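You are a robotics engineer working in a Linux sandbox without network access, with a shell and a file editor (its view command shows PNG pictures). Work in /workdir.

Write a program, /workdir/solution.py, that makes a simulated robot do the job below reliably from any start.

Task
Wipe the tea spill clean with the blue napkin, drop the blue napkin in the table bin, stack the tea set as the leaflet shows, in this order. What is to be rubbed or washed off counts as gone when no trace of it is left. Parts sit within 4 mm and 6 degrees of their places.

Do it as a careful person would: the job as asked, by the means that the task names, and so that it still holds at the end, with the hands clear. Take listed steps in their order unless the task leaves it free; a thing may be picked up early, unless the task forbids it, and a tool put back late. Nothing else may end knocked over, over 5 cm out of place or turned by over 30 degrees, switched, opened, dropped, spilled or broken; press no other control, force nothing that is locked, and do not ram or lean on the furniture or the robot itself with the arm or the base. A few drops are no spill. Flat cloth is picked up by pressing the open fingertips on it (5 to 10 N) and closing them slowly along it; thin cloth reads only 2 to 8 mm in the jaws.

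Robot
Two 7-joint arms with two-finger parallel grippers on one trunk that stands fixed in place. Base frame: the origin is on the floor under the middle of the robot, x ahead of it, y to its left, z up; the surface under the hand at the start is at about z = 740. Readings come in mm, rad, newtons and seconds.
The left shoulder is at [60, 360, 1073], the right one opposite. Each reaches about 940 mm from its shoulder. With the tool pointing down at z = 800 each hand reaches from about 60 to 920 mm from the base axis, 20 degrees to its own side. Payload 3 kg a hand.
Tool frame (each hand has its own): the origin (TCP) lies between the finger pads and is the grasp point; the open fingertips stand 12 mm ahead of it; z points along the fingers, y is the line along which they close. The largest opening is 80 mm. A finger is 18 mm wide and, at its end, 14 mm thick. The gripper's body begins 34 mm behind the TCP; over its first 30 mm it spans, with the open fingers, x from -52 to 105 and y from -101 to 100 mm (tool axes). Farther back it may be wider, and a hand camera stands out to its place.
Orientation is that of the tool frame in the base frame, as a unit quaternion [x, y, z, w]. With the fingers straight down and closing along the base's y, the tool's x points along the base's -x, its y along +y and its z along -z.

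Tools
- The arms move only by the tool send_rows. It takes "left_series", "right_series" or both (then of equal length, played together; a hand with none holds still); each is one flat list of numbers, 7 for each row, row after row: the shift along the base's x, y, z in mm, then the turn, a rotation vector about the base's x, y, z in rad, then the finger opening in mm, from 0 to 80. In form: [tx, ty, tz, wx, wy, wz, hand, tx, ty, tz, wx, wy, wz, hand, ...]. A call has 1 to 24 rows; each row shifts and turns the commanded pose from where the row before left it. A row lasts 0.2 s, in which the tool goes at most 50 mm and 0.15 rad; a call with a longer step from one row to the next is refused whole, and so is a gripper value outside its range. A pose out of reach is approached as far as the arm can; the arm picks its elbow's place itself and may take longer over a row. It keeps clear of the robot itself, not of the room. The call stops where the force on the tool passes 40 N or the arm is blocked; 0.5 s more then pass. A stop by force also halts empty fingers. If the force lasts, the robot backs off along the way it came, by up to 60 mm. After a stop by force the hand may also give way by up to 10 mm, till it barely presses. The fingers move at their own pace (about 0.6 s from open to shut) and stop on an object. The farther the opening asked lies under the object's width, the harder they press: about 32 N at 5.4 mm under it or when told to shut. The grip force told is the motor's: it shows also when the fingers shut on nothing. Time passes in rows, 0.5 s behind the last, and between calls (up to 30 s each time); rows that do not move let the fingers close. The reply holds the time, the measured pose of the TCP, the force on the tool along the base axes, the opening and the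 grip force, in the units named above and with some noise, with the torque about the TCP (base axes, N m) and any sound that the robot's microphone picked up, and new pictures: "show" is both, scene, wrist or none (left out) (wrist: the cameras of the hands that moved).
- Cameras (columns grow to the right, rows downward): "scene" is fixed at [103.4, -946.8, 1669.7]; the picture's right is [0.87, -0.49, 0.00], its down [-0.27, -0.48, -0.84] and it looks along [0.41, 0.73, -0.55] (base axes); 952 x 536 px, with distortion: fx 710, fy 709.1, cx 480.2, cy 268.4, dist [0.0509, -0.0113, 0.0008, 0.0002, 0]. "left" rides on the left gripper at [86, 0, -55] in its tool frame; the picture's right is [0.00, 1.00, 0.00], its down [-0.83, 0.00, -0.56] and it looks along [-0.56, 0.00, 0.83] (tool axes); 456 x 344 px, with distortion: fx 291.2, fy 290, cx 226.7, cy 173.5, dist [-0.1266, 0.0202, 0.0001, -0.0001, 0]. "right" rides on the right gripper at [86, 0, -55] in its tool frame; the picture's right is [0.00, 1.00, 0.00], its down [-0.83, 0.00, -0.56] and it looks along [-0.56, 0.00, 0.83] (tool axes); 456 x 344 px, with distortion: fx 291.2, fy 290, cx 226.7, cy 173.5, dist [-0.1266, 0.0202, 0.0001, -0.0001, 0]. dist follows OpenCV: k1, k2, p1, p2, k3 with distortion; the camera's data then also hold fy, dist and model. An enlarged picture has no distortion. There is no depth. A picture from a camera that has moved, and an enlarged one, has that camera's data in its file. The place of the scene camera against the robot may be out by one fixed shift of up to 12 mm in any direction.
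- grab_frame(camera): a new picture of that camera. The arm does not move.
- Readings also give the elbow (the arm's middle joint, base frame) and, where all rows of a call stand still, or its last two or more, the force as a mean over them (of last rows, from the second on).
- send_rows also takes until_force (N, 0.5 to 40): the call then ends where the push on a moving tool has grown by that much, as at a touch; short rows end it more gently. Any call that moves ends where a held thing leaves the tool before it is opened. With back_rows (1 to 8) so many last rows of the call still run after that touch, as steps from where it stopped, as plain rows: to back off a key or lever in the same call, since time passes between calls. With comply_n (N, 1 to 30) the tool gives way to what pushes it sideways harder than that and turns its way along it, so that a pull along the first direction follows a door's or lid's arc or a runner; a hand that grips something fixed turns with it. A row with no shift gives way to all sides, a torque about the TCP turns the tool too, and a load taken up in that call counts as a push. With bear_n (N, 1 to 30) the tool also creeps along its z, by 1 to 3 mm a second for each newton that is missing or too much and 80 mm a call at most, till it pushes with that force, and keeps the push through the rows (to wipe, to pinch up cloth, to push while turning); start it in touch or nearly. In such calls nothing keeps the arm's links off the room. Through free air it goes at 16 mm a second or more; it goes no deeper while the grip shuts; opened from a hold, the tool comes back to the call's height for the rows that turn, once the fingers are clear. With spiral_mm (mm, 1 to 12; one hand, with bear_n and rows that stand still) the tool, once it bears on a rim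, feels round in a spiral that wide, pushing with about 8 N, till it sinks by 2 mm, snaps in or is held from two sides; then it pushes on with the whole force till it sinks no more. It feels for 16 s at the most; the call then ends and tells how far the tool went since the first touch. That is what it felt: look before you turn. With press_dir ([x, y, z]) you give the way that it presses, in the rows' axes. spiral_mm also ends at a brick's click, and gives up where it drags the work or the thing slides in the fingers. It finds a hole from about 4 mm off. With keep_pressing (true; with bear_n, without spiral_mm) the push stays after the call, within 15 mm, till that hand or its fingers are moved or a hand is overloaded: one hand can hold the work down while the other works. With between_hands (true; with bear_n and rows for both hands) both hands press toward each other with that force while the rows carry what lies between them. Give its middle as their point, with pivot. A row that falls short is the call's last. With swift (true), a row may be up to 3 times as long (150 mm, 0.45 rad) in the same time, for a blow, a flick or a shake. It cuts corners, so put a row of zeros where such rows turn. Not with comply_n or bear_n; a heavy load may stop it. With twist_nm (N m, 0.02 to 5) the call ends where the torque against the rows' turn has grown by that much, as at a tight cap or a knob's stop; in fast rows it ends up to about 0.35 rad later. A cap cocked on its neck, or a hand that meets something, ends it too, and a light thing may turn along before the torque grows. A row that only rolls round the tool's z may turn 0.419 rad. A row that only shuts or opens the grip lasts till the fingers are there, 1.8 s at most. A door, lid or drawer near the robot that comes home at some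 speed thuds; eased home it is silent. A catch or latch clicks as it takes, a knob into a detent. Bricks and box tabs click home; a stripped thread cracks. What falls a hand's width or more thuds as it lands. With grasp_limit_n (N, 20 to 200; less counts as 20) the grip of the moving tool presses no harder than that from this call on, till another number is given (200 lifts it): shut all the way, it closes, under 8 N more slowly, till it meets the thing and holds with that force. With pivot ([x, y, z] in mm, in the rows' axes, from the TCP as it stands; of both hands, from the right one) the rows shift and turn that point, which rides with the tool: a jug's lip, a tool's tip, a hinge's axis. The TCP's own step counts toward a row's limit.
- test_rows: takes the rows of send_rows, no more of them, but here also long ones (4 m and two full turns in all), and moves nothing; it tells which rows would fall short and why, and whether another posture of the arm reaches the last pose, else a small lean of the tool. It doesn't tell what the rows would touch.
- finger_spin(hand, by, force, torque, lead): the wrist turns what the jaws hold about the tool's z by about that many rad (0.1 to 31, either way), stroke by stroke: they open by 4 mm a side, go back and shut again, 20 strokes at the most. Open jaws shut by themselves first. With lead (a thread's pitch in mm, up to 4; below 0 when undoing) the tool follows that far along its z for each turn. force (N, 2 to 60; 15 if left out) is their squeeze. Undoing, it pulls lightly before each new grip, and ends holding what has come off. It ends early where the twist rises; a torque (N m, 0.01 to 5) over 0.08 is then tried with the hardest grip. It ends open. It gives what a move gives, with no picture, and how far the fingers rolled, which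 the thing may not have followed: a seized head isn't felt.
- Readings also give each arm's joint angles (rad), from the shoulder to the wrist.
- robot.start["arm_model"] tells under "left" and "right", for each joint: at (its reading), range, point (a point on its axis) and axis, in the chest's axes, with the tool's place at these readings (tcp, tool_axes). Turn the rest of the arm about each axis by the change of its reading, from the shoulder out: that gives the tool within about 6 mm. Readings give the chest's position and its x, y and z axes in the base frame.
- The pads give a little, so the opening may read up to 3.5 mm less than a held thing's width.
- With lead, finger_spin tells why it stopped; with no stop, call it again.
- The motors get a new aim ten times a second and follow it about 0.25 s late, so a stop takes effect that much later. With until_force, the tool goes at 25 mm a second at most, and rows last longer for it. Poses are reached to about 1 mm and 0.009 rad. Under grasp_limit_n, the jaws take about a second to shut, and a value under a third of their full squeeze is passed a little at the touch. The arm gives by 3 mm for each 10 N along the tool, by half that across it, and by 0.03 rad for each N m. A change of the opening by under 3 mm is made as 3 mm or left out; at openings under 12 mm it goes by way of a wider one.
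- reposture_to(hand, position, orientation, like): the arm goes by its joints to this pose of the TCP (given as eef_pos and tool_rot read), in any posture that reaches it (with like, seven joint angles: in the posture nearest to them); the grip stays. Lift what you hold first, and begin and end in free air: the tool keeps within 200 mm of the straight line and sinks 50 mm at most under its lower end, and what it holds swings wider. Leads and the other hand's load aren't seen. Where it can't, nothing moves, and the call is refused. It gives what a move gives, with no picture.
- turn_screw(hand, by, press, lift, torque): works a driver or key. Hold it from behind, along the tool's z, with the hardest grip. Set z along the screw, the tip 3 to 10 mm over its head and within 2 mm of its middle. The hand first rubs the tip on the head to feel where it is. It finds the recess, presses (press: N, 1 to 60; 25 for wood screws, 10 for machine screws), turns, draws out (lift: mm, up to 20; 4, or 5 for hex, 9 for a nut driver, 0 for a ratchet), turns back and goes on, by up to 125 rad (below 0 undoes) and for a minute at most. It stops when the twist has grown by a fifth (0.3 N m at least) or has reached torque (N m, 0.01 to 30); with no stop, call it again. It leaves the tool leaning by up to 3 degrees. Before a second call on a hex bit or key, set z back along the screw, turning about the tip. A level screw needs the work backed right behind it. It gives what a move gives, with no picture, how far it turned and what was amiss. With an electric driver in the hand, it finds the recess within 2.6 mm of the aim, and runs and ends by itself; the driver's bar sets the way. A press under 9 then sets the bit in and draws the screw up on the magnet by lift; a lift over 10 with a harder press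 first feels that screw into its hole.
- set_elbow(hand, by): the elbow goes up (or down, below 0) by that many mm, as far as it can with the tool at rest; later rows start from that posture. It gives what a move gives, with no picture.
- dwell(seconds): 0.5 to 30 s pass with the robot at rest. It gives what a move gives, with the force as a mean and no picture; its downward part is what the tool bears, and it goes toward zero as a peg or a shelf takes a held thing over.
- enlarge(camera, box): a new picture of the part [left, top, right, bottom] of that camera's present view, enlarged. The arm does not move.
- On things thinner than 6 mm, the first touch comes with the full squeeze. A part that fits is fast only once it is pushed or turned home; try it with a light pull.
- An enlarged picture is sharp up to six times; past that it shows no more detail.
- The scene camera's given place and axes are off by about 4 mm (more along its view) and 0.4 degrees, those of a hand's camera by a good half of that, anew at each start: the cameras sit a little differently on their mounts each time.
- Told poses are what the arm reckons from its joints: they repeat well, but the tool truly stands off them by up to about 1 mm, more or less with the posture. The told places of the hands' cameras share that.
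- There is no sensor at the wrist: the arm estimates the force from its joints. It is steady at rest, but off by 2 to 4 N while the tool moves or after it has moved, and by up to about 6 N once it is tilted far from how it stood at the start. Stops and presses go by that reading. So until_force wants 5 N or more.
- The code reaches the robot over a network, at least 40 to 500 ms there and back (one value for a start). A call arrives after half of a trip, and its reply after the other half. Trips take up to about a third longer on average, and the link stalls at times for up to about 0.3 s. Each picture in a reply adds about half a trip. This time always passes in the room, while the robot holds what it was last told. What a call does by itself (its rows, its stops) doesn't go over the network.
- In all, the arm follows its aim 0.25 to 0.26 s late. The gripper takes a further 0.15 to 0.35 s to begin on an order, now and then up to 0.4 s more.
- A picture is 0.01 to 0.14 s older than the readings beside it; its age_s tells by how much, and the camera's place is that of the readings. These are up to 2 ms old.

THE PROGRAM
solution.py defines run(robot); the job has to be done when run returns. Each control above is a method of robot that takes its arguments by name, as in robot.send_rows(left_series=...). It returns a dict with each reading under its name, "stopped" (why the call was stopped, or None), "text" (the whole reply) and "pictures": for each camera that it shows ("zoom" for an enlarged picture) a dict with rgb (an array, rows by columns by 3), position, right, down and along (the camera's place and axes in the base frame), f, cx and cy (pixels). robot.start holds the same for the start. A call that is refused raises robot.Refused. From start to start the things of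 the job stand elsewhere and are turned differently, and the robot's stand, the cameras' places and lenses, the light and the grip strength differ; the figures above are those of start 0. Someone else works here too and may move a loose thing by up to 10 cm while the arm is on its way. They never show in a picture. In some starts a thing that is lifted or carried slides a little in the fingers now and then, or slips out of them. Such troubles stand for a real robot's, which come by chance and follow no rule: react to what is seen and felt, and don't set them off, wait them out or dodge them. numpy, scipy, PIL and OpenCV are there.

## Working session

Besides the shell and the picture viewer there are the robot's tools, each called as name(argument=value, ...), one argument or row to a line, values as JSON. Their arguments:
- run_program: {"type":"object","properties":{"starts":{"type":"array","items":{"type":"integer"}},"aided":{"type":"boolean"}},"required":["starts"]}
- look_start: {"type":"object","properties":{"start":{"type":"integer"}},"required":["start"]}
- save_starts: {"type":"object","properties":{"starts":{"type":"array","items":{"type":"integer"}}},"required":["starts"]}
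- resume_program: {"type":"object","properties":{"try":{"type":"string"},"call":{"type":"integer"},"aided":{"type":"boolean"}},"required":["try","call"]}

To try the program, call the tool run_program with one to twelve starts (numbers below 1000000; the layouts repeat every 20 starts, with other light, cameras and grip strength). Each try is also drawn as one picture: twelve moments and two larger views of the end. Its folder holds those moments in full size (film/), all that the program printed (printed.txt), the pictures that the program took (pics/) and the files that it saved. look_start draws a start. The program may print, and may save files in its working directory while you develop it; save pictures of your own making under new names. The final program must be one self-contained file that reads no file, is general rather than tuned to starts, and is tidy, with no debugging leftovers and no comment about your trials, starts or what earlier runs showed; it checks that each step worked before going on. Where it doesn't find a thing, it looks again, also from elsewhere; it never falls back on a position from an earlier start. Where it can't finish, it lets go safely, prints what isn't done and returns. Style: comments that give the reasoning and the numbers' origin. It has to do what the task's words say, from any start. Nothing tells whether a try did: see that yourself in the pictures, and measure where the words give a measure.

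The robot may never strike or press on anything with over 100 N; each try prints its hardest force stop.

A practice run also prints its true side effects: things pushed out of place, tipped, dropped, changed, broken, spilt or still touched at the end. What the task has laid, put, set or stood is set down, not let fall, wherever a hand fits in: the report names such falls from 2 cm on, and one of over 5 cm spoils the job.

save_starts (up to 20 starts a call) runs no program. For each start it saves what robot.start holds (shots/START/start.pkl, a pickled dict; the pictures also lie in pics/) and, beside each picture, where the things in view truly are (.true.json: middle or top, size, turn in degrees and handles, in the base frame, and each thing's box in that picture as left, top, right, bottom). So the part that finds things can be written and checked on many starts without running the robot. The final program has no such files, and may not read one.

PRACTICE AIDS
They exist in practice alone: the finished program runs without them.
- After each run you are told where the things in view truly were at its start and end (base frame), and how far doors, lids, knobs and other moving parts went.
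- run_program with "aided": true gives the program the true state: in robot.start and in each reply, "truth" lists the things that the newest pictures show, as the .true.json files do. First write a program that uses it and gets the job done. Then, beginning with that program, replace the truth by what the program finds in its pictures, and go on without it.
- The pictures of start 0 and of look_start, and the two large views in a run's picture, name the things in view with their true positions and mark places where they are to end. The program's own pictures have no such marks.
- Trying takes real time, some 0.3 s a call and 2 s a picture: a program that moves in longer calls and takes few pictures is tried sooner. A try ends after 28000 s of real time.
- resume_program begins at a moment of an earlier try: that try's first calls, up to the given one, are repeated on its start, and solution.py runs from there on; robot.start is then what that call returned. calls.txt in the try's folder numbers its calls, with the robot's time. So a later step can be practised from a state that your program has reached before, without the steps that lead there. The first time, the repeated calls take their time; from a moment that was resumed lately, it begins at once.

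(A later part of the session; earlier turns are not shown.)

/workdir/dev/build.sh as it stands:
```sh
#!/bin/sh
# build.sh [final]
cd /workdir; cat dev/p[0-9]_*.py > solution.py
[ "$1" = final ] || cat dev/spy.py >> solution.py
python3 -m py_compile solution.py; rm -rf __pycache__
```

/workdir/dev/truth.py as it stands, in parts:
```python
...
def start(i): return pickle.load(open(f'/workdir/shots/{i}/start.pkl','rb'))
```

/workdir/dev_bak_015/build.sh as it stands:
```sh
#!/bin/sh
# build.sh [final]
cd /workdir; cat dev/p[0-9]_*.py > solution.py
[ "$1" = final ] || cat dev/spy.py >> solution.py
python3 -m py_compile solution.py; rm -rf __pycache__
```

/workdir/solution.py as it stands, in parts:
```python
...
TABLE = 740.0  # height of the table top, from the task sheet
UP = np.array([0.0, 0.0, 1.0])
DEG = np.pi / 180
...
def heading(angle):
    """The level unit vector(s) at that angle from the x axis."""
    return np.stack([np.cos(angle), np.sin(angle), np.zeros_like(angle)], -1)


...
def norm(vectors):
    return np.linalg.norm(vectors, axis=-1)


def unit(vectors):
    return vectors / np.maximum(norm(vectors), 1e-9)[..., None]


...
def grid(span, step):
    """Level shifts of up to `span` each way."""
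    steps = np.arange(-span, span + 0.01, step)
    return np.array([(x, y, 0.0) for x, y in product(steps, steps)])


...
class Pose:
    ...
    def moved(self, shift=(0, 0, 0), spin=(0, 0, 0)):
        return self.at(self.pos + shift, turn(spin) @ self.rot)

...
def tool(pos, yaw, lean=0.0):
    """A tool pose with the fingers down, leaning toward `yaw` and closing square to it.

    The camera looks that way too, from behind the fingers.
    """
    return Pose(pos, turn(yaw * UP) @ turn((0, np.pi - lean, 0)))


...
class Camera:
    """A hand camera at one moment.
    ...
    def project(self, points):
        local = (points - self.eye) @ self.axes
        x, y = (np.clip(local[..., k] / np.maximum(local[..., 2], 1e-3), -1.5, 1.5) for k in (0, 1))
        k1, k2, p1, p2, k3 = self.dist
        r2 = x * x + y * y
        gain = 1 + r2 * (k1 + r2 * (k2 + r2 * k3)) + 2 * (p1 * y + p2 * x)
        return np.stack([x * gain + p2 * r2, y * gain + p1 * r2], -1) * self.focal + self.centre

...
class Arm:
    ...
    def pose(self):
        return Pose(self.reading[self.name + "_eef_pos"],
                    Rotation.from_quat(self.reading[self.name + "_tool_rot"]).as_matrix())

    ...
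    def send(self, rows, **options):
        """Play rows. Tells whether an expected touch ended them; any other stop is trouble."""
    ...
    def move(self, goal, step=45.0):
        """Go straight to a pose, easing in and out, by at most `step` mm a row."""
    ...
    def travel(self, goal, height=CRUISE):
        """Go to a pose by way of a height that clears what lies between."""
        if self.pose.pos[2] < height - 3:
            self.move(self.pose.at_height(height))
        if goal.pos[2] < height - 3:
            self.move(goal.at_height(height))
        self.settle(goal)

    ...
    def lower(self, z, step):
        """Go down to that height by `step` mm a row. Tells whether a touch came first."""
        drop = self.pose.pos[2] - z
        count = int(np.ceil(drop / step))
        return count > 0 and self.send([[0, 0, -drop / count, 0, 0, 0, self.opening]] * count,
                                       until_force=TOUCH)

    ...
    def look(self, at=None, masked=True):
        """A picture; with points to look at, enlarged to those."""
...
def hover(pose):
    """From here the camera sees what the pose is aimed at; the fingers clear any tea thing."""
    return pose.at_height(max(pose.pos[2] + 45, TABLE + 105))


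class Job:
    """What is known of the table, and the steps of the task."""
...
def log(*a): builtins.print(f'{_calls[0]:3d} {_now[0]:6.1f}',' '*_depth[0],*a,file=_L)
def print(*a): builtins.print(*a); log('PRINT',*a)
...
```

resume_program(
  try="023_start130",
  call=37,
)

```text
start 130: the program ran to its end; ended at 73 s after 5 calls; force stops 0; side effects: blue napkin is still touched; picture: runs/024_start130/film.png
truly, at the start (base frame, mm): blue napkin middle [645.0, 365.0, 759.0], its own corners [[590.0, 417.0, 750.0], [590.0, 312.0, 752.0], [700.0, 312.0, 751.0], [700.0, 418.0, 751.0]], 100% lying open; tea spill middle [630.0, 225.0, 740.0], turned 0.0 degrees; square trivet middle [796.0, 151.0, 743.0], turned -94.0 degrees; tea cup middle [602.0, 34.0, 773.0], turned 104.0 degrees; teapot middle [744.0, -144.0, 777.0], turned -126.0 degrees; tea strainer middle [599.0, -112.0, 771.0], turned -22.0 degrees; teapot lid middle [601.0, -214.0, 756.0], turned 173.0 degrees
truly, at the end (base frame, mm): blue napkin middle [645.0, 366.0, 831.0], its own corners [[592.0, 422.0, 848.0], [616.0, 337.0, 802.0], [699.0, 316.0, 834.0], [674.0, 395.0, 802.0]], 51% lying open; tea spill middle [630.0, 225.0, 740.0], turned 0.0 degrees; square trivet middle [796.0, 151.0, 743.0], turned -94.0 degrees; tea cup middle [602.0, 34.0, 773.0], turned 104.0 degrees; teapot middle [744.0, -144.0, 777.0], turned -126.0 degrees; tea strainer middle [599.0, -112.0, 771.0], turned -22.0 degrees; teapot lid middle [601.0, -214.0, 756.0], turned 173.0 degrees; napkin rest middle [645.0, 365.0, 751.0], turned -90.0 degrees; table bin middle [841.0, 368.0, 790.0], turned -6.0 degrees
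start 53.5 [645.2 363.8 795.5] -45 w 45.0 0.0 F [-0.6, -0.5, -0.4] None [-0.087, 0.562, 0.077, 2.068, -0.082, 0.52, -0.737]
touch 56.2 [645.5 363.6 776. ] -45 w 60.1 0.1 F [-0.5, 0.5, 0.7] stopped in row 10 (left hand): the force on the tool changed by as much as was asked; the commanded pose now lies on the row's line, as far along as the tool got [-0.084, 0.607, 0.072, 2.054, -0.089, 0.487, -0.731]
pinch 69.5 [646.3 363.1 775.6] -45 w 1.9 27.7 F [-1.8, -1.6, 8.1] None [-0.082, 0.609, 0.072, 2.058, -0.093, 0.473, -0.728]
time: 69.5
left_eef_pos: [646.3, 363.1, 775.6]
left_tool_rot: [0.383, 0.924, 0.002, 0.002]
left_contact_force: [-1.8, -1.6, 8.1]
left_mean force: [-0.76, -1.06, 6.98]
left_ft_torque: [0.36, -0.05, 0.05]
left_gripper_width: 1.9
left_grasp_force: 27.7
left_joint angles: [-0.082, 0.609, 0.072, 2.058, -0.093, 0.473, -0.728]
left_elbow: [308.0, 373.9, 1285.0]
right_eef_pos: [409.3, -519.5, 1072.6]
right_tool_rot: [-0.001, 1.0, 0.0, 0.002]
right_contact_force: [0.2, 0.2, 0.0]
right_mean force: [0.3, 0.14, 0.0]
right_ft_torque: [0.06, 0.03, -0.01]
right_gripper_width: 80.0
right_grasp_force: 0.1
righ
up 72.2 [645.1 364.4 841.7] -45 w 1.9 28.1 F [0.4, -0.4, -0.8] None [-0.098, 0.457, 0.089, 2.091, -0.075, 0.593, -0.742]
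```

```bash
cd /workdir && dev/build.sh && cat >> solution.py <<'E'
def _run(robot):
    job=Job(robot); arm=job.arms[0]
    r=arm.reading; builtins.print(r['time'],arm.pose.pos,round(arm.pose.yaw/DEG),'w',arm.width,r['left_grasp_force'],'F',r['left_contact_force'],r['left_ft_torque'],r['stopped'],r['left_joint angles'])
    builtins.print([l[:230] for l in r['text'].split('\n') if not l.startswith(('left_','right_','chest','time','left j','right j'))])
    arm.look()
E
python3 - <<'E'
import cv2,numpy as np
d='/workdir/runs/023_start130/pics/'
ims=[cv2.imread(d+n+'_left.png') for n in ('041','088','125','161')]
cv2.imwrite('/workdir/tmp/a.png',np.vstack([np.hstack(ims[:2]),np.hstack(ims[2:])]))
E
```

```text
(no output)
```

resume_program(
  try="023_start130",
  call=40,
)

```text
start 130: the program ran to its end; ended at 62 s after 1 calls; force stops 1, the hardest at 56 N; side effects: blue napkin is still touched; picture: runs/025_start130/film.png
truly, at the start (base frame, mm): blue napkin middle [645.0, 365.0, 759.0], its own corners [[590.0, 417.0, 750.0], [590.0, 312.0, 752.0], [700.0, 312.0, 751.0], [700.0, 418.0, 751.0]], 100% lying open; tea spill middle [630.0, 225.0, 740.0], turned 0.0 degrees; square trivet middle [796.0, 151.0, 743.0], turned -94.0 degrees; tea cup middle [602.0, 34.0, 773.0], turned 104.0 degrees; teapot middle [744.0, -144.0, 777.0], turned -126.0 degrees; tea strainer middle [599.0, -112.0, 771.0], turned -22.0 degrees; teapot lid middle [601.0, -214.0, 756.0], turned 173.0 degrees
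truly, at the end (base frame, mm): blue napkin middle [643.0, 363.0, 765.0], its own corners [[583.0, 389.0, 755.0], [606.0, 326.0, 767.0], [693.0, 317.0, 755.0], [685.0, 405.0, 759.0]], 65% lying open; tea spill middle [630.0, 225.0, 740.0], turned 0.0 degrees; square trivet middle [796.0, 151.0, 743.0], turned -94.0 degrees; teapot middle [744.0, -144.0, 777.0], turned -126.0 degrees; tea strainer middle [599.0, -112.0, 771.0], turned -22.0 degrees; teapot lid middle [601.0, -214.0, 756.0], turned 173.0 degrees; napkin rest middle [645.0, 365.0, 751.0], turned -90.0 degrees; table bin middle [841.0, 368.0, 790.0], turned -6.0 degrees
61.0 [645.3 363.5 776.2] -45 w 1.9 38.9 F [16.7, 20.7, -8.0] [0.25, 0.04, 0.14] stopped in row 5 (left hand): the force on the tool passed its limit at 56 N (the readings are from after the stop); the commanded pose is now the measured one [-0.082, 0.606, 0.07, 2.058, -0.091, 0.483, -0.728]
['stops so far: 1, the hardest at 56 N', 'stopped in row 5 (left hand): the force on the tool passed its limit at 56 N (the readings are from after the stop); the commanded pose is now the measured one']
```

View /workdir/tmp/a.png

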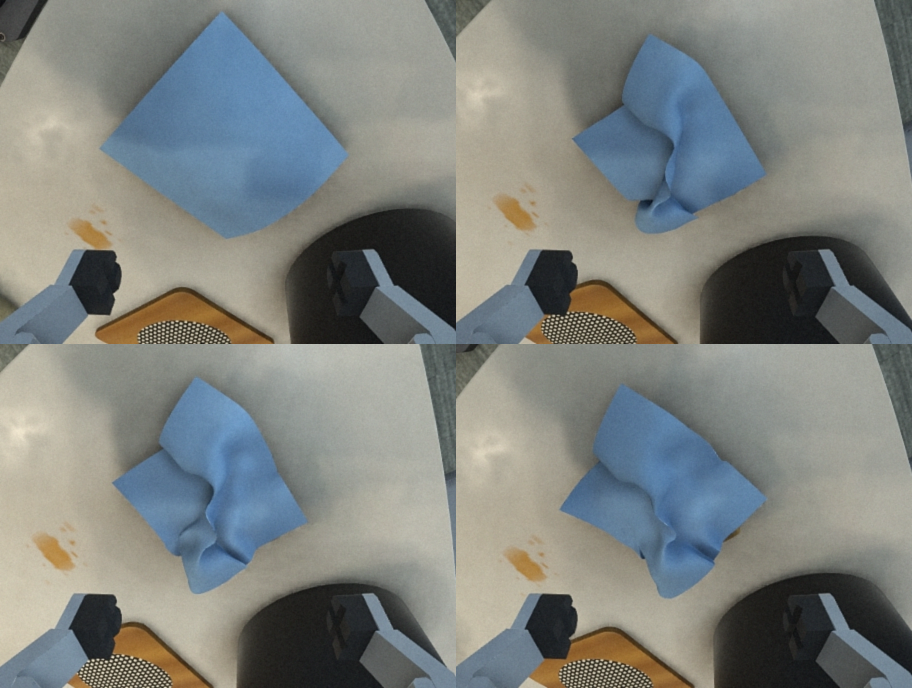

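```bash
cd /workdir && cat > tmp/t7.py <<'E'
import re,glob,pickle,numpy as np
from collections import Counter
from scipy.spatial.transform import Rotation
C=Counter(); L={}
for f in sorted(glob.glob('/workdir/runs/0[12]*/log.txt')):
    d=f[:-8]; s=open(f).read()
    for m in re.finditer(r'take_napkin \w+\n[^\n]*measure #(\d+) napkin\n[^\n]*True napkin\[([^\]]*)\] y([-\d.]+)',s):
        try: p=pickle.load(open(f'{d}/shot{int(m[1]):03d}.pkl','rb'))
        except Exception: continue
        R=Rotation.from_quat(p['state'][p['cam']+'_tool_rot']).as_matrix()
        yaw=np.degrees(np.arctan2(R[1,1],R[0,1]))-90-float(m[3])
        k=int(round(abs((yaw+90)%180-90)/15)*15); C[k]+=1; L.setdefault(k,set()).add(int(d.split('start')[-1])%20)
print(C,L)
E
python3 tmp/t7.py
grep -l "set_aside block" runs/*/log.txt | sed 's/.*start//; s/\/.*//' | awk '{print $1%20}' | sort -n | uniq -c | tr '\n' ';'
dev/build.sh && cat >> solution.py <<'E'
def _run(robot):
    job=Job(robot); arm=job.arms[0]; arm.opening=0
    def tell(tag):
        r=arm.reading; builtins.print(tag,arm.pose.pos,'w',arm.width,r['left_grasp_force'],'F',r['left_contact_force'],bool(r['stopped']),_T['blue napkin']['centre'] if 'blue napkin' in _T else '')
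    tell('start'); p0=arm.pose
    def go(d,n,f):
        try: return arm.send([[*d,0,0,0,0]]*n,until_force=f)
        except Trouble as t: builtins.print(t); return True
    go((0,0,3),20,12); tell('up'); arm.look()
    for a in range(0,360,45):
        arm.move(p0.moved(3*UP),5)
        if not go(2.5*heading(a*DEG)+1.0*UP,20,15):
            tell(f'free {a}'); break
        tell(f'dir {a}')
    arm.look()
E
```

```text
Counter({60: 18, 30: 3, 45: 2, 75: 2}) {45: {10}, 75: {11}, 30: {12}, 60: {0, 1, 3, 4, 5, 6, 7, 9, 15, 18}}
      4 2;      4 8;      4 13;      5 14;      3 16;      3 17;      3 19;
```

resume_program(
  try="023_start130",
  call=39,
  aided=true,
)

```text
start 130: the program ran to its end; ended at 93 s after 19 calls; force stops 0; side effects: blue napkin is still touched; picture: runs/026_start130/film.png
truly, at the start (base frame, mm): blue napkin middle [645.0, 365.0, 759.0], its own corners [[590.0, 417.0, 750.0], [590.0, 312.0, 752.0], [700.0, 312.0, 751.0], [700.0, 418.0, 751.0]], 100% lying open; tea spill middle [630.0, 225.0, 740.0], turned 0.0 degrees; square trivet middle [796.0, 151.0, 743.0], turned -94.0 degrees; tea cup middle [602.0, 34.0, 773.0], turned 104.0 degrees; teapot middle [744.0, -144.0, 777.0], turned -126.0 degrees; tea strainer middle [599.0, -112.0, 771.0], turned -22.0 degrees; teapot lid middle [601.0, -214.0, 756.0], turned 173.0 degrees
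truly, at the end (base frame, mm): blue napkin middle [648.0, 358.0, 767.0], its own corners [[587.0, 386.0, 760.0], [610.0, 320.0, 760.0], [698.0, 310.0, 757.0], [689.0, 399.0, 761.0]], 64% lying open; tea spill middle [630.0, 225.0, 740.0], turned 0.0 degrees; square trivet middle [796.0, 151.0, 743.0], turned -94.0 degrees; teapot middle [744.0, -144.0, 777.0], turned -126.0 degrees; tea strainer middle [599.0, -112.0, 771.0], turned -22.0 degrees; teapot lid middle [601.0, -214.0, 756.0], turned 173.0 degrees; napkin rest middle [645.0, 365.0, 751.0], turned -90.0 degrees; table bin middle [841.0, 368.0, 790.0], turned -6.0 degrees
start [645.9 363.3 775.7] w 1.9 39.5 F [0.6, 0.4, 6.3] False [644.0, 363.0, 766.0]
up [645.5 363.9 776.2] w 1.9 38.9 F [0.5, -0.4, 0.4] True [643.0, 363.0, 765.0]
dir 0 [646.1 363.4 777.8] w 1.9 39.3 F [-17.9, -7.3, -2.7] True [644.0, 363.0, 766.0]
dir 45 [646.1 363.1 778.4] w 1.9 38.9 F [-3.3, 0.7, -4.3] True [644.0, 362.0, 766.0]
dir 90 [645.9 363.3 778.7] w 1.9 39.4 F [0.4, -1.8, -2.1] True [644.0, 362.0, 767.0]
dir 135 [644.7 364.3 779.2] w 1.9 39.0 F [1.1, -0.7, -0.6] True [643.0, 363.0, 767.0]
dir 180 [645.3 363.5 780.3] w 1.9 38.9 F [3.6, 5.0, 1.0] True [643.0, 363.0, 768.0]
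dir 225 [645.9 362.9 780.4] w 1.9 39.2 F [1.5, 3.5, 2.1] True [644.0, 362.0, 768.0]
dir 270 [646.4 361.7 780.2] w 1.9 38.7 F [2.7, 5.0, -0.4] True [645.0, 361.0, 768.0]
dir 315 [649.5 358.8 779.1] w 1.9 38.8 F [-2.9, -1.3, -0.2] True [647.0, 358.0, 767.0]
```

```bash
cd /workdir && dev/build.sh && cat >> solution.py <<'E'
def _run(robot):
    job=Job(robot); arm=job.arms[0]; arm.opening=0
    def tell(tag):
        r=arm.reading; builtins.print(tag,r['time'],arm.pose.pos,'w',arm.width,'F',r['left_contact_force'],(r['stopped'] or '')[:90],_T['blue napkin']['centre'] if 'blue napkin' in _T else '')
    tell('start'); p0=arm.pose
    for d,f in [(UP,15),(UP,28),(unit(heading(-45*DEG)+0.3*UP),20),(unit(heading(135*DEG)+0.3*UP),20),(unit(heading(-45*DEG)+0.3*UP),28)]:
        try: arm.send([[0]*7]*20,bear_n=f,press_dir=[float(x) for x in d])
        except Trouble as t: pass
        tell(f'{d} {f}')
        if norm(arm.pose.pos-p0.pos)>45: break
    arm.look()
E
```

```text
(no output)
```

resume_program(
  try="023_start130",
  call=39,
  aided=true,
)

```text
start 130: the program ran to its end; ended at 77 s after 6 calls; force stops 3, the hardest at 49 N; side effects: blue napkin is still touched; picture: runs/027_start130/film.png
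truly, at the start (base frame, mm): blue napkin middle [645.0, 365.0, 759.0], its own corners [[590.0, 417.0, 750.0], [590.0, 312.0, 752.0], [700.0, 312.0, 751.0], [700.0, 418.0, 751.0]], 100% lying open; tea spill middle [630.0, 225.0, 740.0], turned 0.0 degrees; square trivet middle [796.0, 151.0, 743.0], turned -94.0 degrees; tea cup middle [602.0, 34.0, 773.0], turned 104.0 degrees; teapot middle [744.0, -144.0, 777.0], turned -126.0 degrees; tea strainer middle [599.0, -112.0, 771.0], turned -22.0 degrees; teapot lid middle [601.0, -214.0, 756.0], turned 173.0 degrees
truly, at the end (base frame, mm): blue napkin middle [652.0, 355.0, 767.0], its own corners [[587.0, 379.0, 769.0], [616.0, 314.0, 764.0], [708.0, 314.0, 757.0], [689.0, 400.0, 762.0]], 65% lying open; tea spill middle [630.0, 225.0, 740.0], turned 0.0 degrees; square trivet middle [796.0, 151.0, 743.0], turned -94.0 degrees; teapot middle [744.0, -144.0, 777.0], turned -126.0 degrees; tea strainer middle [599.0, -112.0, 771.0], turned -22.0 degrees; teapot lid middle [601.0, -214.0, 756.0], turned 173.0 degrees; napkin rest middle [645.0, 365.0, 751.0], turned -90.0 degrees; table bin middle [841.0, 368.0, 790.0], turned -6.0 degrees
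start 59.3 [645.9 363.3 775.7] w 1.9 F [0.6, 0.4, 6.3]  [644.0, 363.0, 766.0]
[0. 0. 1.] 15 61.0 [645.3 364.  776.1] w 1.9 F [7.1, 11.0, -0.8] stopped in row 5 (left hand): the force on the tool passed its limit at 48 N (the readings [643.0, 363.0, 766.0]
[0. 0. 1.] 28 62.7 [644.6 364.5 776.4] w 1.9 F [11.0, 16.3, -3.2] stopped in row 5 (left hand): the force on the tool passed its limit at 49 N (the readings [642.0, 364.0, 765.0]
[ 0.7 -0.7  0.3] 20 68.0 [649.6 359.6 776.4] w 1.9 F [-3.9, 0.2, 1.5] stopped in row 20 (left hand): the arm was blocked; the commanded pose is now the measured [647.0, 359.0, 766.0]
[-0.7  0.7  0.3] 20 71.2 [648.3 360.9 777.5] w 1.9 F [0.5, 5.1, -1.5] stopped in row 12 (left hand): the force on the tool passed its limit at 42 N (the reading [646.0, 360.0, 766.0]
[ 0.7 -0.7  0.3] 28 76.5 [654.7 355.  777.3] w 1.9 F [-10.1, -0.1, 5.6] stopped in row 20 (left hand): the arm was blocked; the commanded pose is now the measured [651.0, 355.0, 767.0]
```

```bash
cd /workdir && dev/build.sh && cat >> solution.py <<'E'
def _run(robot):
    job=Job(robot); arm=job.arms[0]; arm.opening=0
    def tell(tag):
        r=arm.reading; builtins.print(tag,r['time'],arm.pose.pos,round(arm.pose.yaw/DEG),'w',arm.width,r['left_grasp_force'],'F',r['left_contact_force'],(r['stopped'] or '')[:90],_T['blue napkin']['centre'] if 'blue napkin' in _T else '')
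    def snap(k):
        v=arm.look(arm.pose.pos+grid(25,25)-12*UP); cv2.imwrite(f'z{k}.png',cv2.resize(v.rgb[...,::-1],(456,344)))
        c=Camera(robot.start['pictures']['scene'] if 'scene' in (robot.start.get('pictures') or {}) else robot.grab_frame(camera='scene')['pictures']['scene'],np.zeros(6)); u=c.project(np.array([645.,365,775]))
        z=robot.enlarge(camera='scene',box=[int(u[0]-48),int(u[1]-36),int(u[0]+48),int(u[1]+36)])['pictures']['zoom']['rgb']; cv2.imwrite(f's{k}.png',cv2.resize(z[...,::-1],(456,344)))
    tell('start'); snap(0)
    try: arm.send([[0,0,3,0,0,0,0]]*15,until_force=15)
    except Trouble: pass
    tell('up'); snap(1)
E
```

```text
(no output)
```

resume_program(
  try="023_start130",
  call=75,
  aided=true,
)

```text
start 130: the program ran to its end; ended at 131 s after 9 calls; force stops 3, the hardest at 59 N; side effects: blue napkin is still touched; picture: runs/028_start130/film.png
truly, at the start (base frame, mm): blue napkin middle [645.0, 365.0, 759.0], its own corners [[590.0, 417.0, 750.0], [590.0, 312.0, 752.0], [700.0, 312.0, 751.0], [700.0, 418.0, 751.0]], 100% lying open; tea spill middle [630.0, 225.0, 740.0], turned 0.0 degrees; square trivet middle [796.0, 151.0, 743.0], turned -94.0 degrees; tea cup middle [602.0, 34.0, 773.0], turned 104.0 degrees; teapot middle [744.0, -144.0, 777.0], turned -126.0 degrees; tea strainer middle [599.0, -112.0, 771.0], turned -22.0 degrees; teapot lid middle [601.0, -214.0, 756.0], turned 173.0 degrees
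truly, at the end (base frame, mm): blue napkin middle [638.0, 364.0, 769.0], its own corners [[582.0, 400.0, 765.0], [607.0, 335.0, 769.0], [693.0, 331.0, 759.0], [669.0, 387.0, 762.0]], 46% lying open; tea spill middle [630.0, 225.0, 740.0], turned 0.0 degrees; square trivet middle [796.0, 151.0, 743.0], turned -94.0 degrees; teapot middle [744.0, -144.0, 777.0], turned -126.0 degrees; tea strainer middle [599.0, -112.0, 771.0], turned -22.0 degrees; teapot lid middle [601.0, -214.0, 756.0], turned 173.0 degrees; napkin rest middle [645.0, 365.0, 751.0], turned -90.0 degrees; table bin middle [841.0, 368.0, 790.0], turned -6.0 degrees
start 122.3 [647.2 367.6 775.7] -31 w 16.7 30.2 F [-0.1, -0.7, 5.8]  [642.0, 365.0, 768.0]
up 129.1 [642.  364.2 776.2] -32 w 2.8 11.6 F [20.4, 10.7, -4.6] stopped in row 15 (left hand): the arm was blocked; the commanded pose is now the measured [639.0, 364.0, 769.0]
```

```bash
cd /workdir && python3 - <<'E'
import cv2,numpy as np,glob
d=sorted(glob.glob('/workdir/runs/*_start130'))[-1]+'/'
cv2.imwrite('/workdir/tmp/a.png',np.vstack([np.hstack([cv2.imread(d+f'{a}{k}.png') for a in 'zs']) for k in (0,1)]))
E
```

```text
(no output)
```

View /workdir/tmp/a.png

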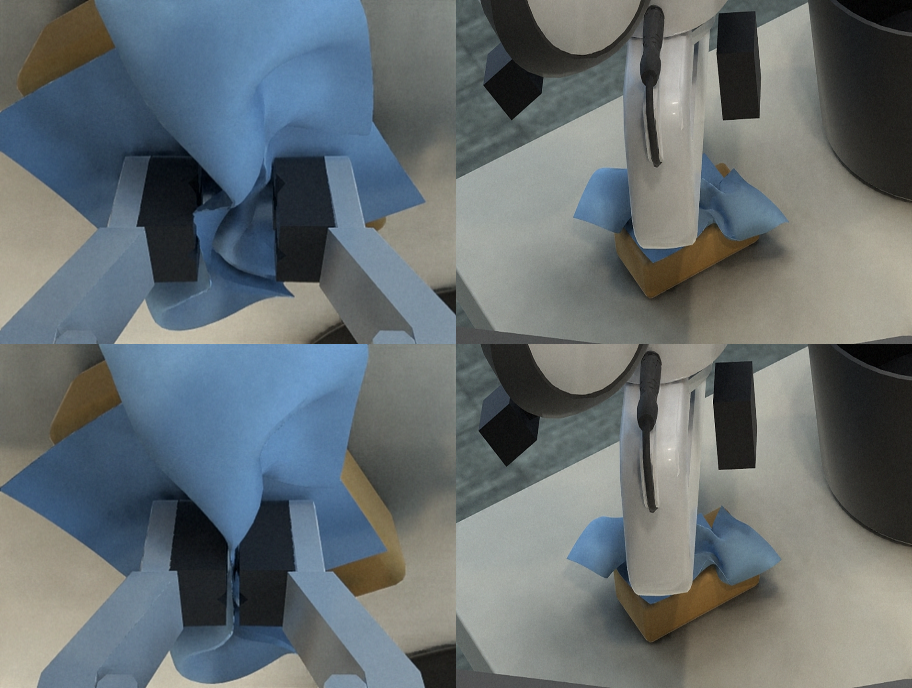

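```bash
cd /workdir
python3 - <<'E'
import json,glob
f=glob.glob('/workdir/shots/1/pics/*scene.true.json')+glob.glob('/workdir/shots/1/*scene.true.json')
d=json.load(open(f[0])); print([t for t in (d if isinstance(d,list) else d['things']) if t['name']=='blue napkin'])
E
cat > tmp/exp2.py <<'E'
def _run(robot):
    job=Job(robot); arm=job.arms[0]
    rng=np.random.default_rng(int(abs(robot.start['left_eef_pos'][0]*100+robot.start['pictures']['left']['f']*1000)))
    arm.travel(tool((570,250,1080),0,-5*DEG)); arm.look()
    c=np.array(_T['blue napkin']['centre'],float); c[2]=740
    out=[]
    V=[(45,45),(45,45),(60,60),(60,60),(30,37),(60,36)]
    for k in range(22):
        yaw,opening=V[rng.integers(len(V))]; yaw*=rng.choice([-1,1])
        pose=tool(c+(*rng.uniform(-1.5,1.5,2),46),yaw*DEG)
        arm.opening=opening
        if k==0: arm.travel(hover(pose))
        else: arm.move(pose.moved(12*UP))
        arm.move(pose)
        arm.lower(TABLE+6,2.5); z=arm.pose.pos[2]
        arm.opening=0
        arm.send([[0]*6+[opening*s] for s in np.clip(np.arange(7,-2,-1)/6,0,1)],bear_n=7)
        w=arm.width; g=arm.reading['left_grasp_force']
        try: stuck=arm.send([[0,0,4,0,0,0,0]]*5,until_force=20)
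        except Trouble: stuck=True
        out.append(f'{yaw}/{opening}:{w:.0f}'+('STUCK' if stuck else '')); log('RES',k,yaw,opening,z,w,g,arm.width,stuck)
        if stuck:
            F=np.array(arm.reading['left_contact_force']); d=np.array([0,-np.sign(F[1]) or 1,0.])
            for i in range(12):
                try: s=arm.send([[*d*1.5,0,0,0,0]]*24,until_force=28)
                except Trouble as t: s=str(t)[:70]
                log('RES drag',arm.pose.pos-c,arm.width,arm.reading['left_contact_force'],s)
                if not s: break
            try: s=arm.send([[0,0,4,0,0,0,0]]*12,until_force=20)
            except Trouble: s=True
            out.append(f'drags {i+1} still {s} w {arm.width}'); break
        arm.lower(TABLE+6,2.5)
        arm.opening=opening
        arm.send([[0]*6+[opening*s] for s in np.clip(np.arange(-1,8)/6,0,1)],bear_n=7)
        arm.send([[0,0,8,0,0,0,opening]]*3)
        robot_=arm.robot.grab_frame(camera='left') if k%4==3 else None
        if robot_: log('RES open',{a:b for a,b in _T['blue napkin'].items() if a not in('box','name','size')})
    builtins.print(len(out),out[-2:])
E
dev/build.sh && cat tmp/exp2.py >> solution.py
```

```text
[{'name': 'blue napkin', 'centre': [645.0, 265.0, 759.0], 'corners': [[700.0, 318.0, 751.0], [590.0, 317.0, 750.0], [590.0, 212.0, 752.0], [700.0, 212.0, 751.0]], 'top_z': 765.0, 'own_corners': [[590.0, 317.0, 750.0], [590.0, 212.0, 752.0], [700.0, 212.0, 751.0], [700.0, 318.0, 751.0]], 'lies_open': 1.0, 'box': [414, 253, 465, 287]}]
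```

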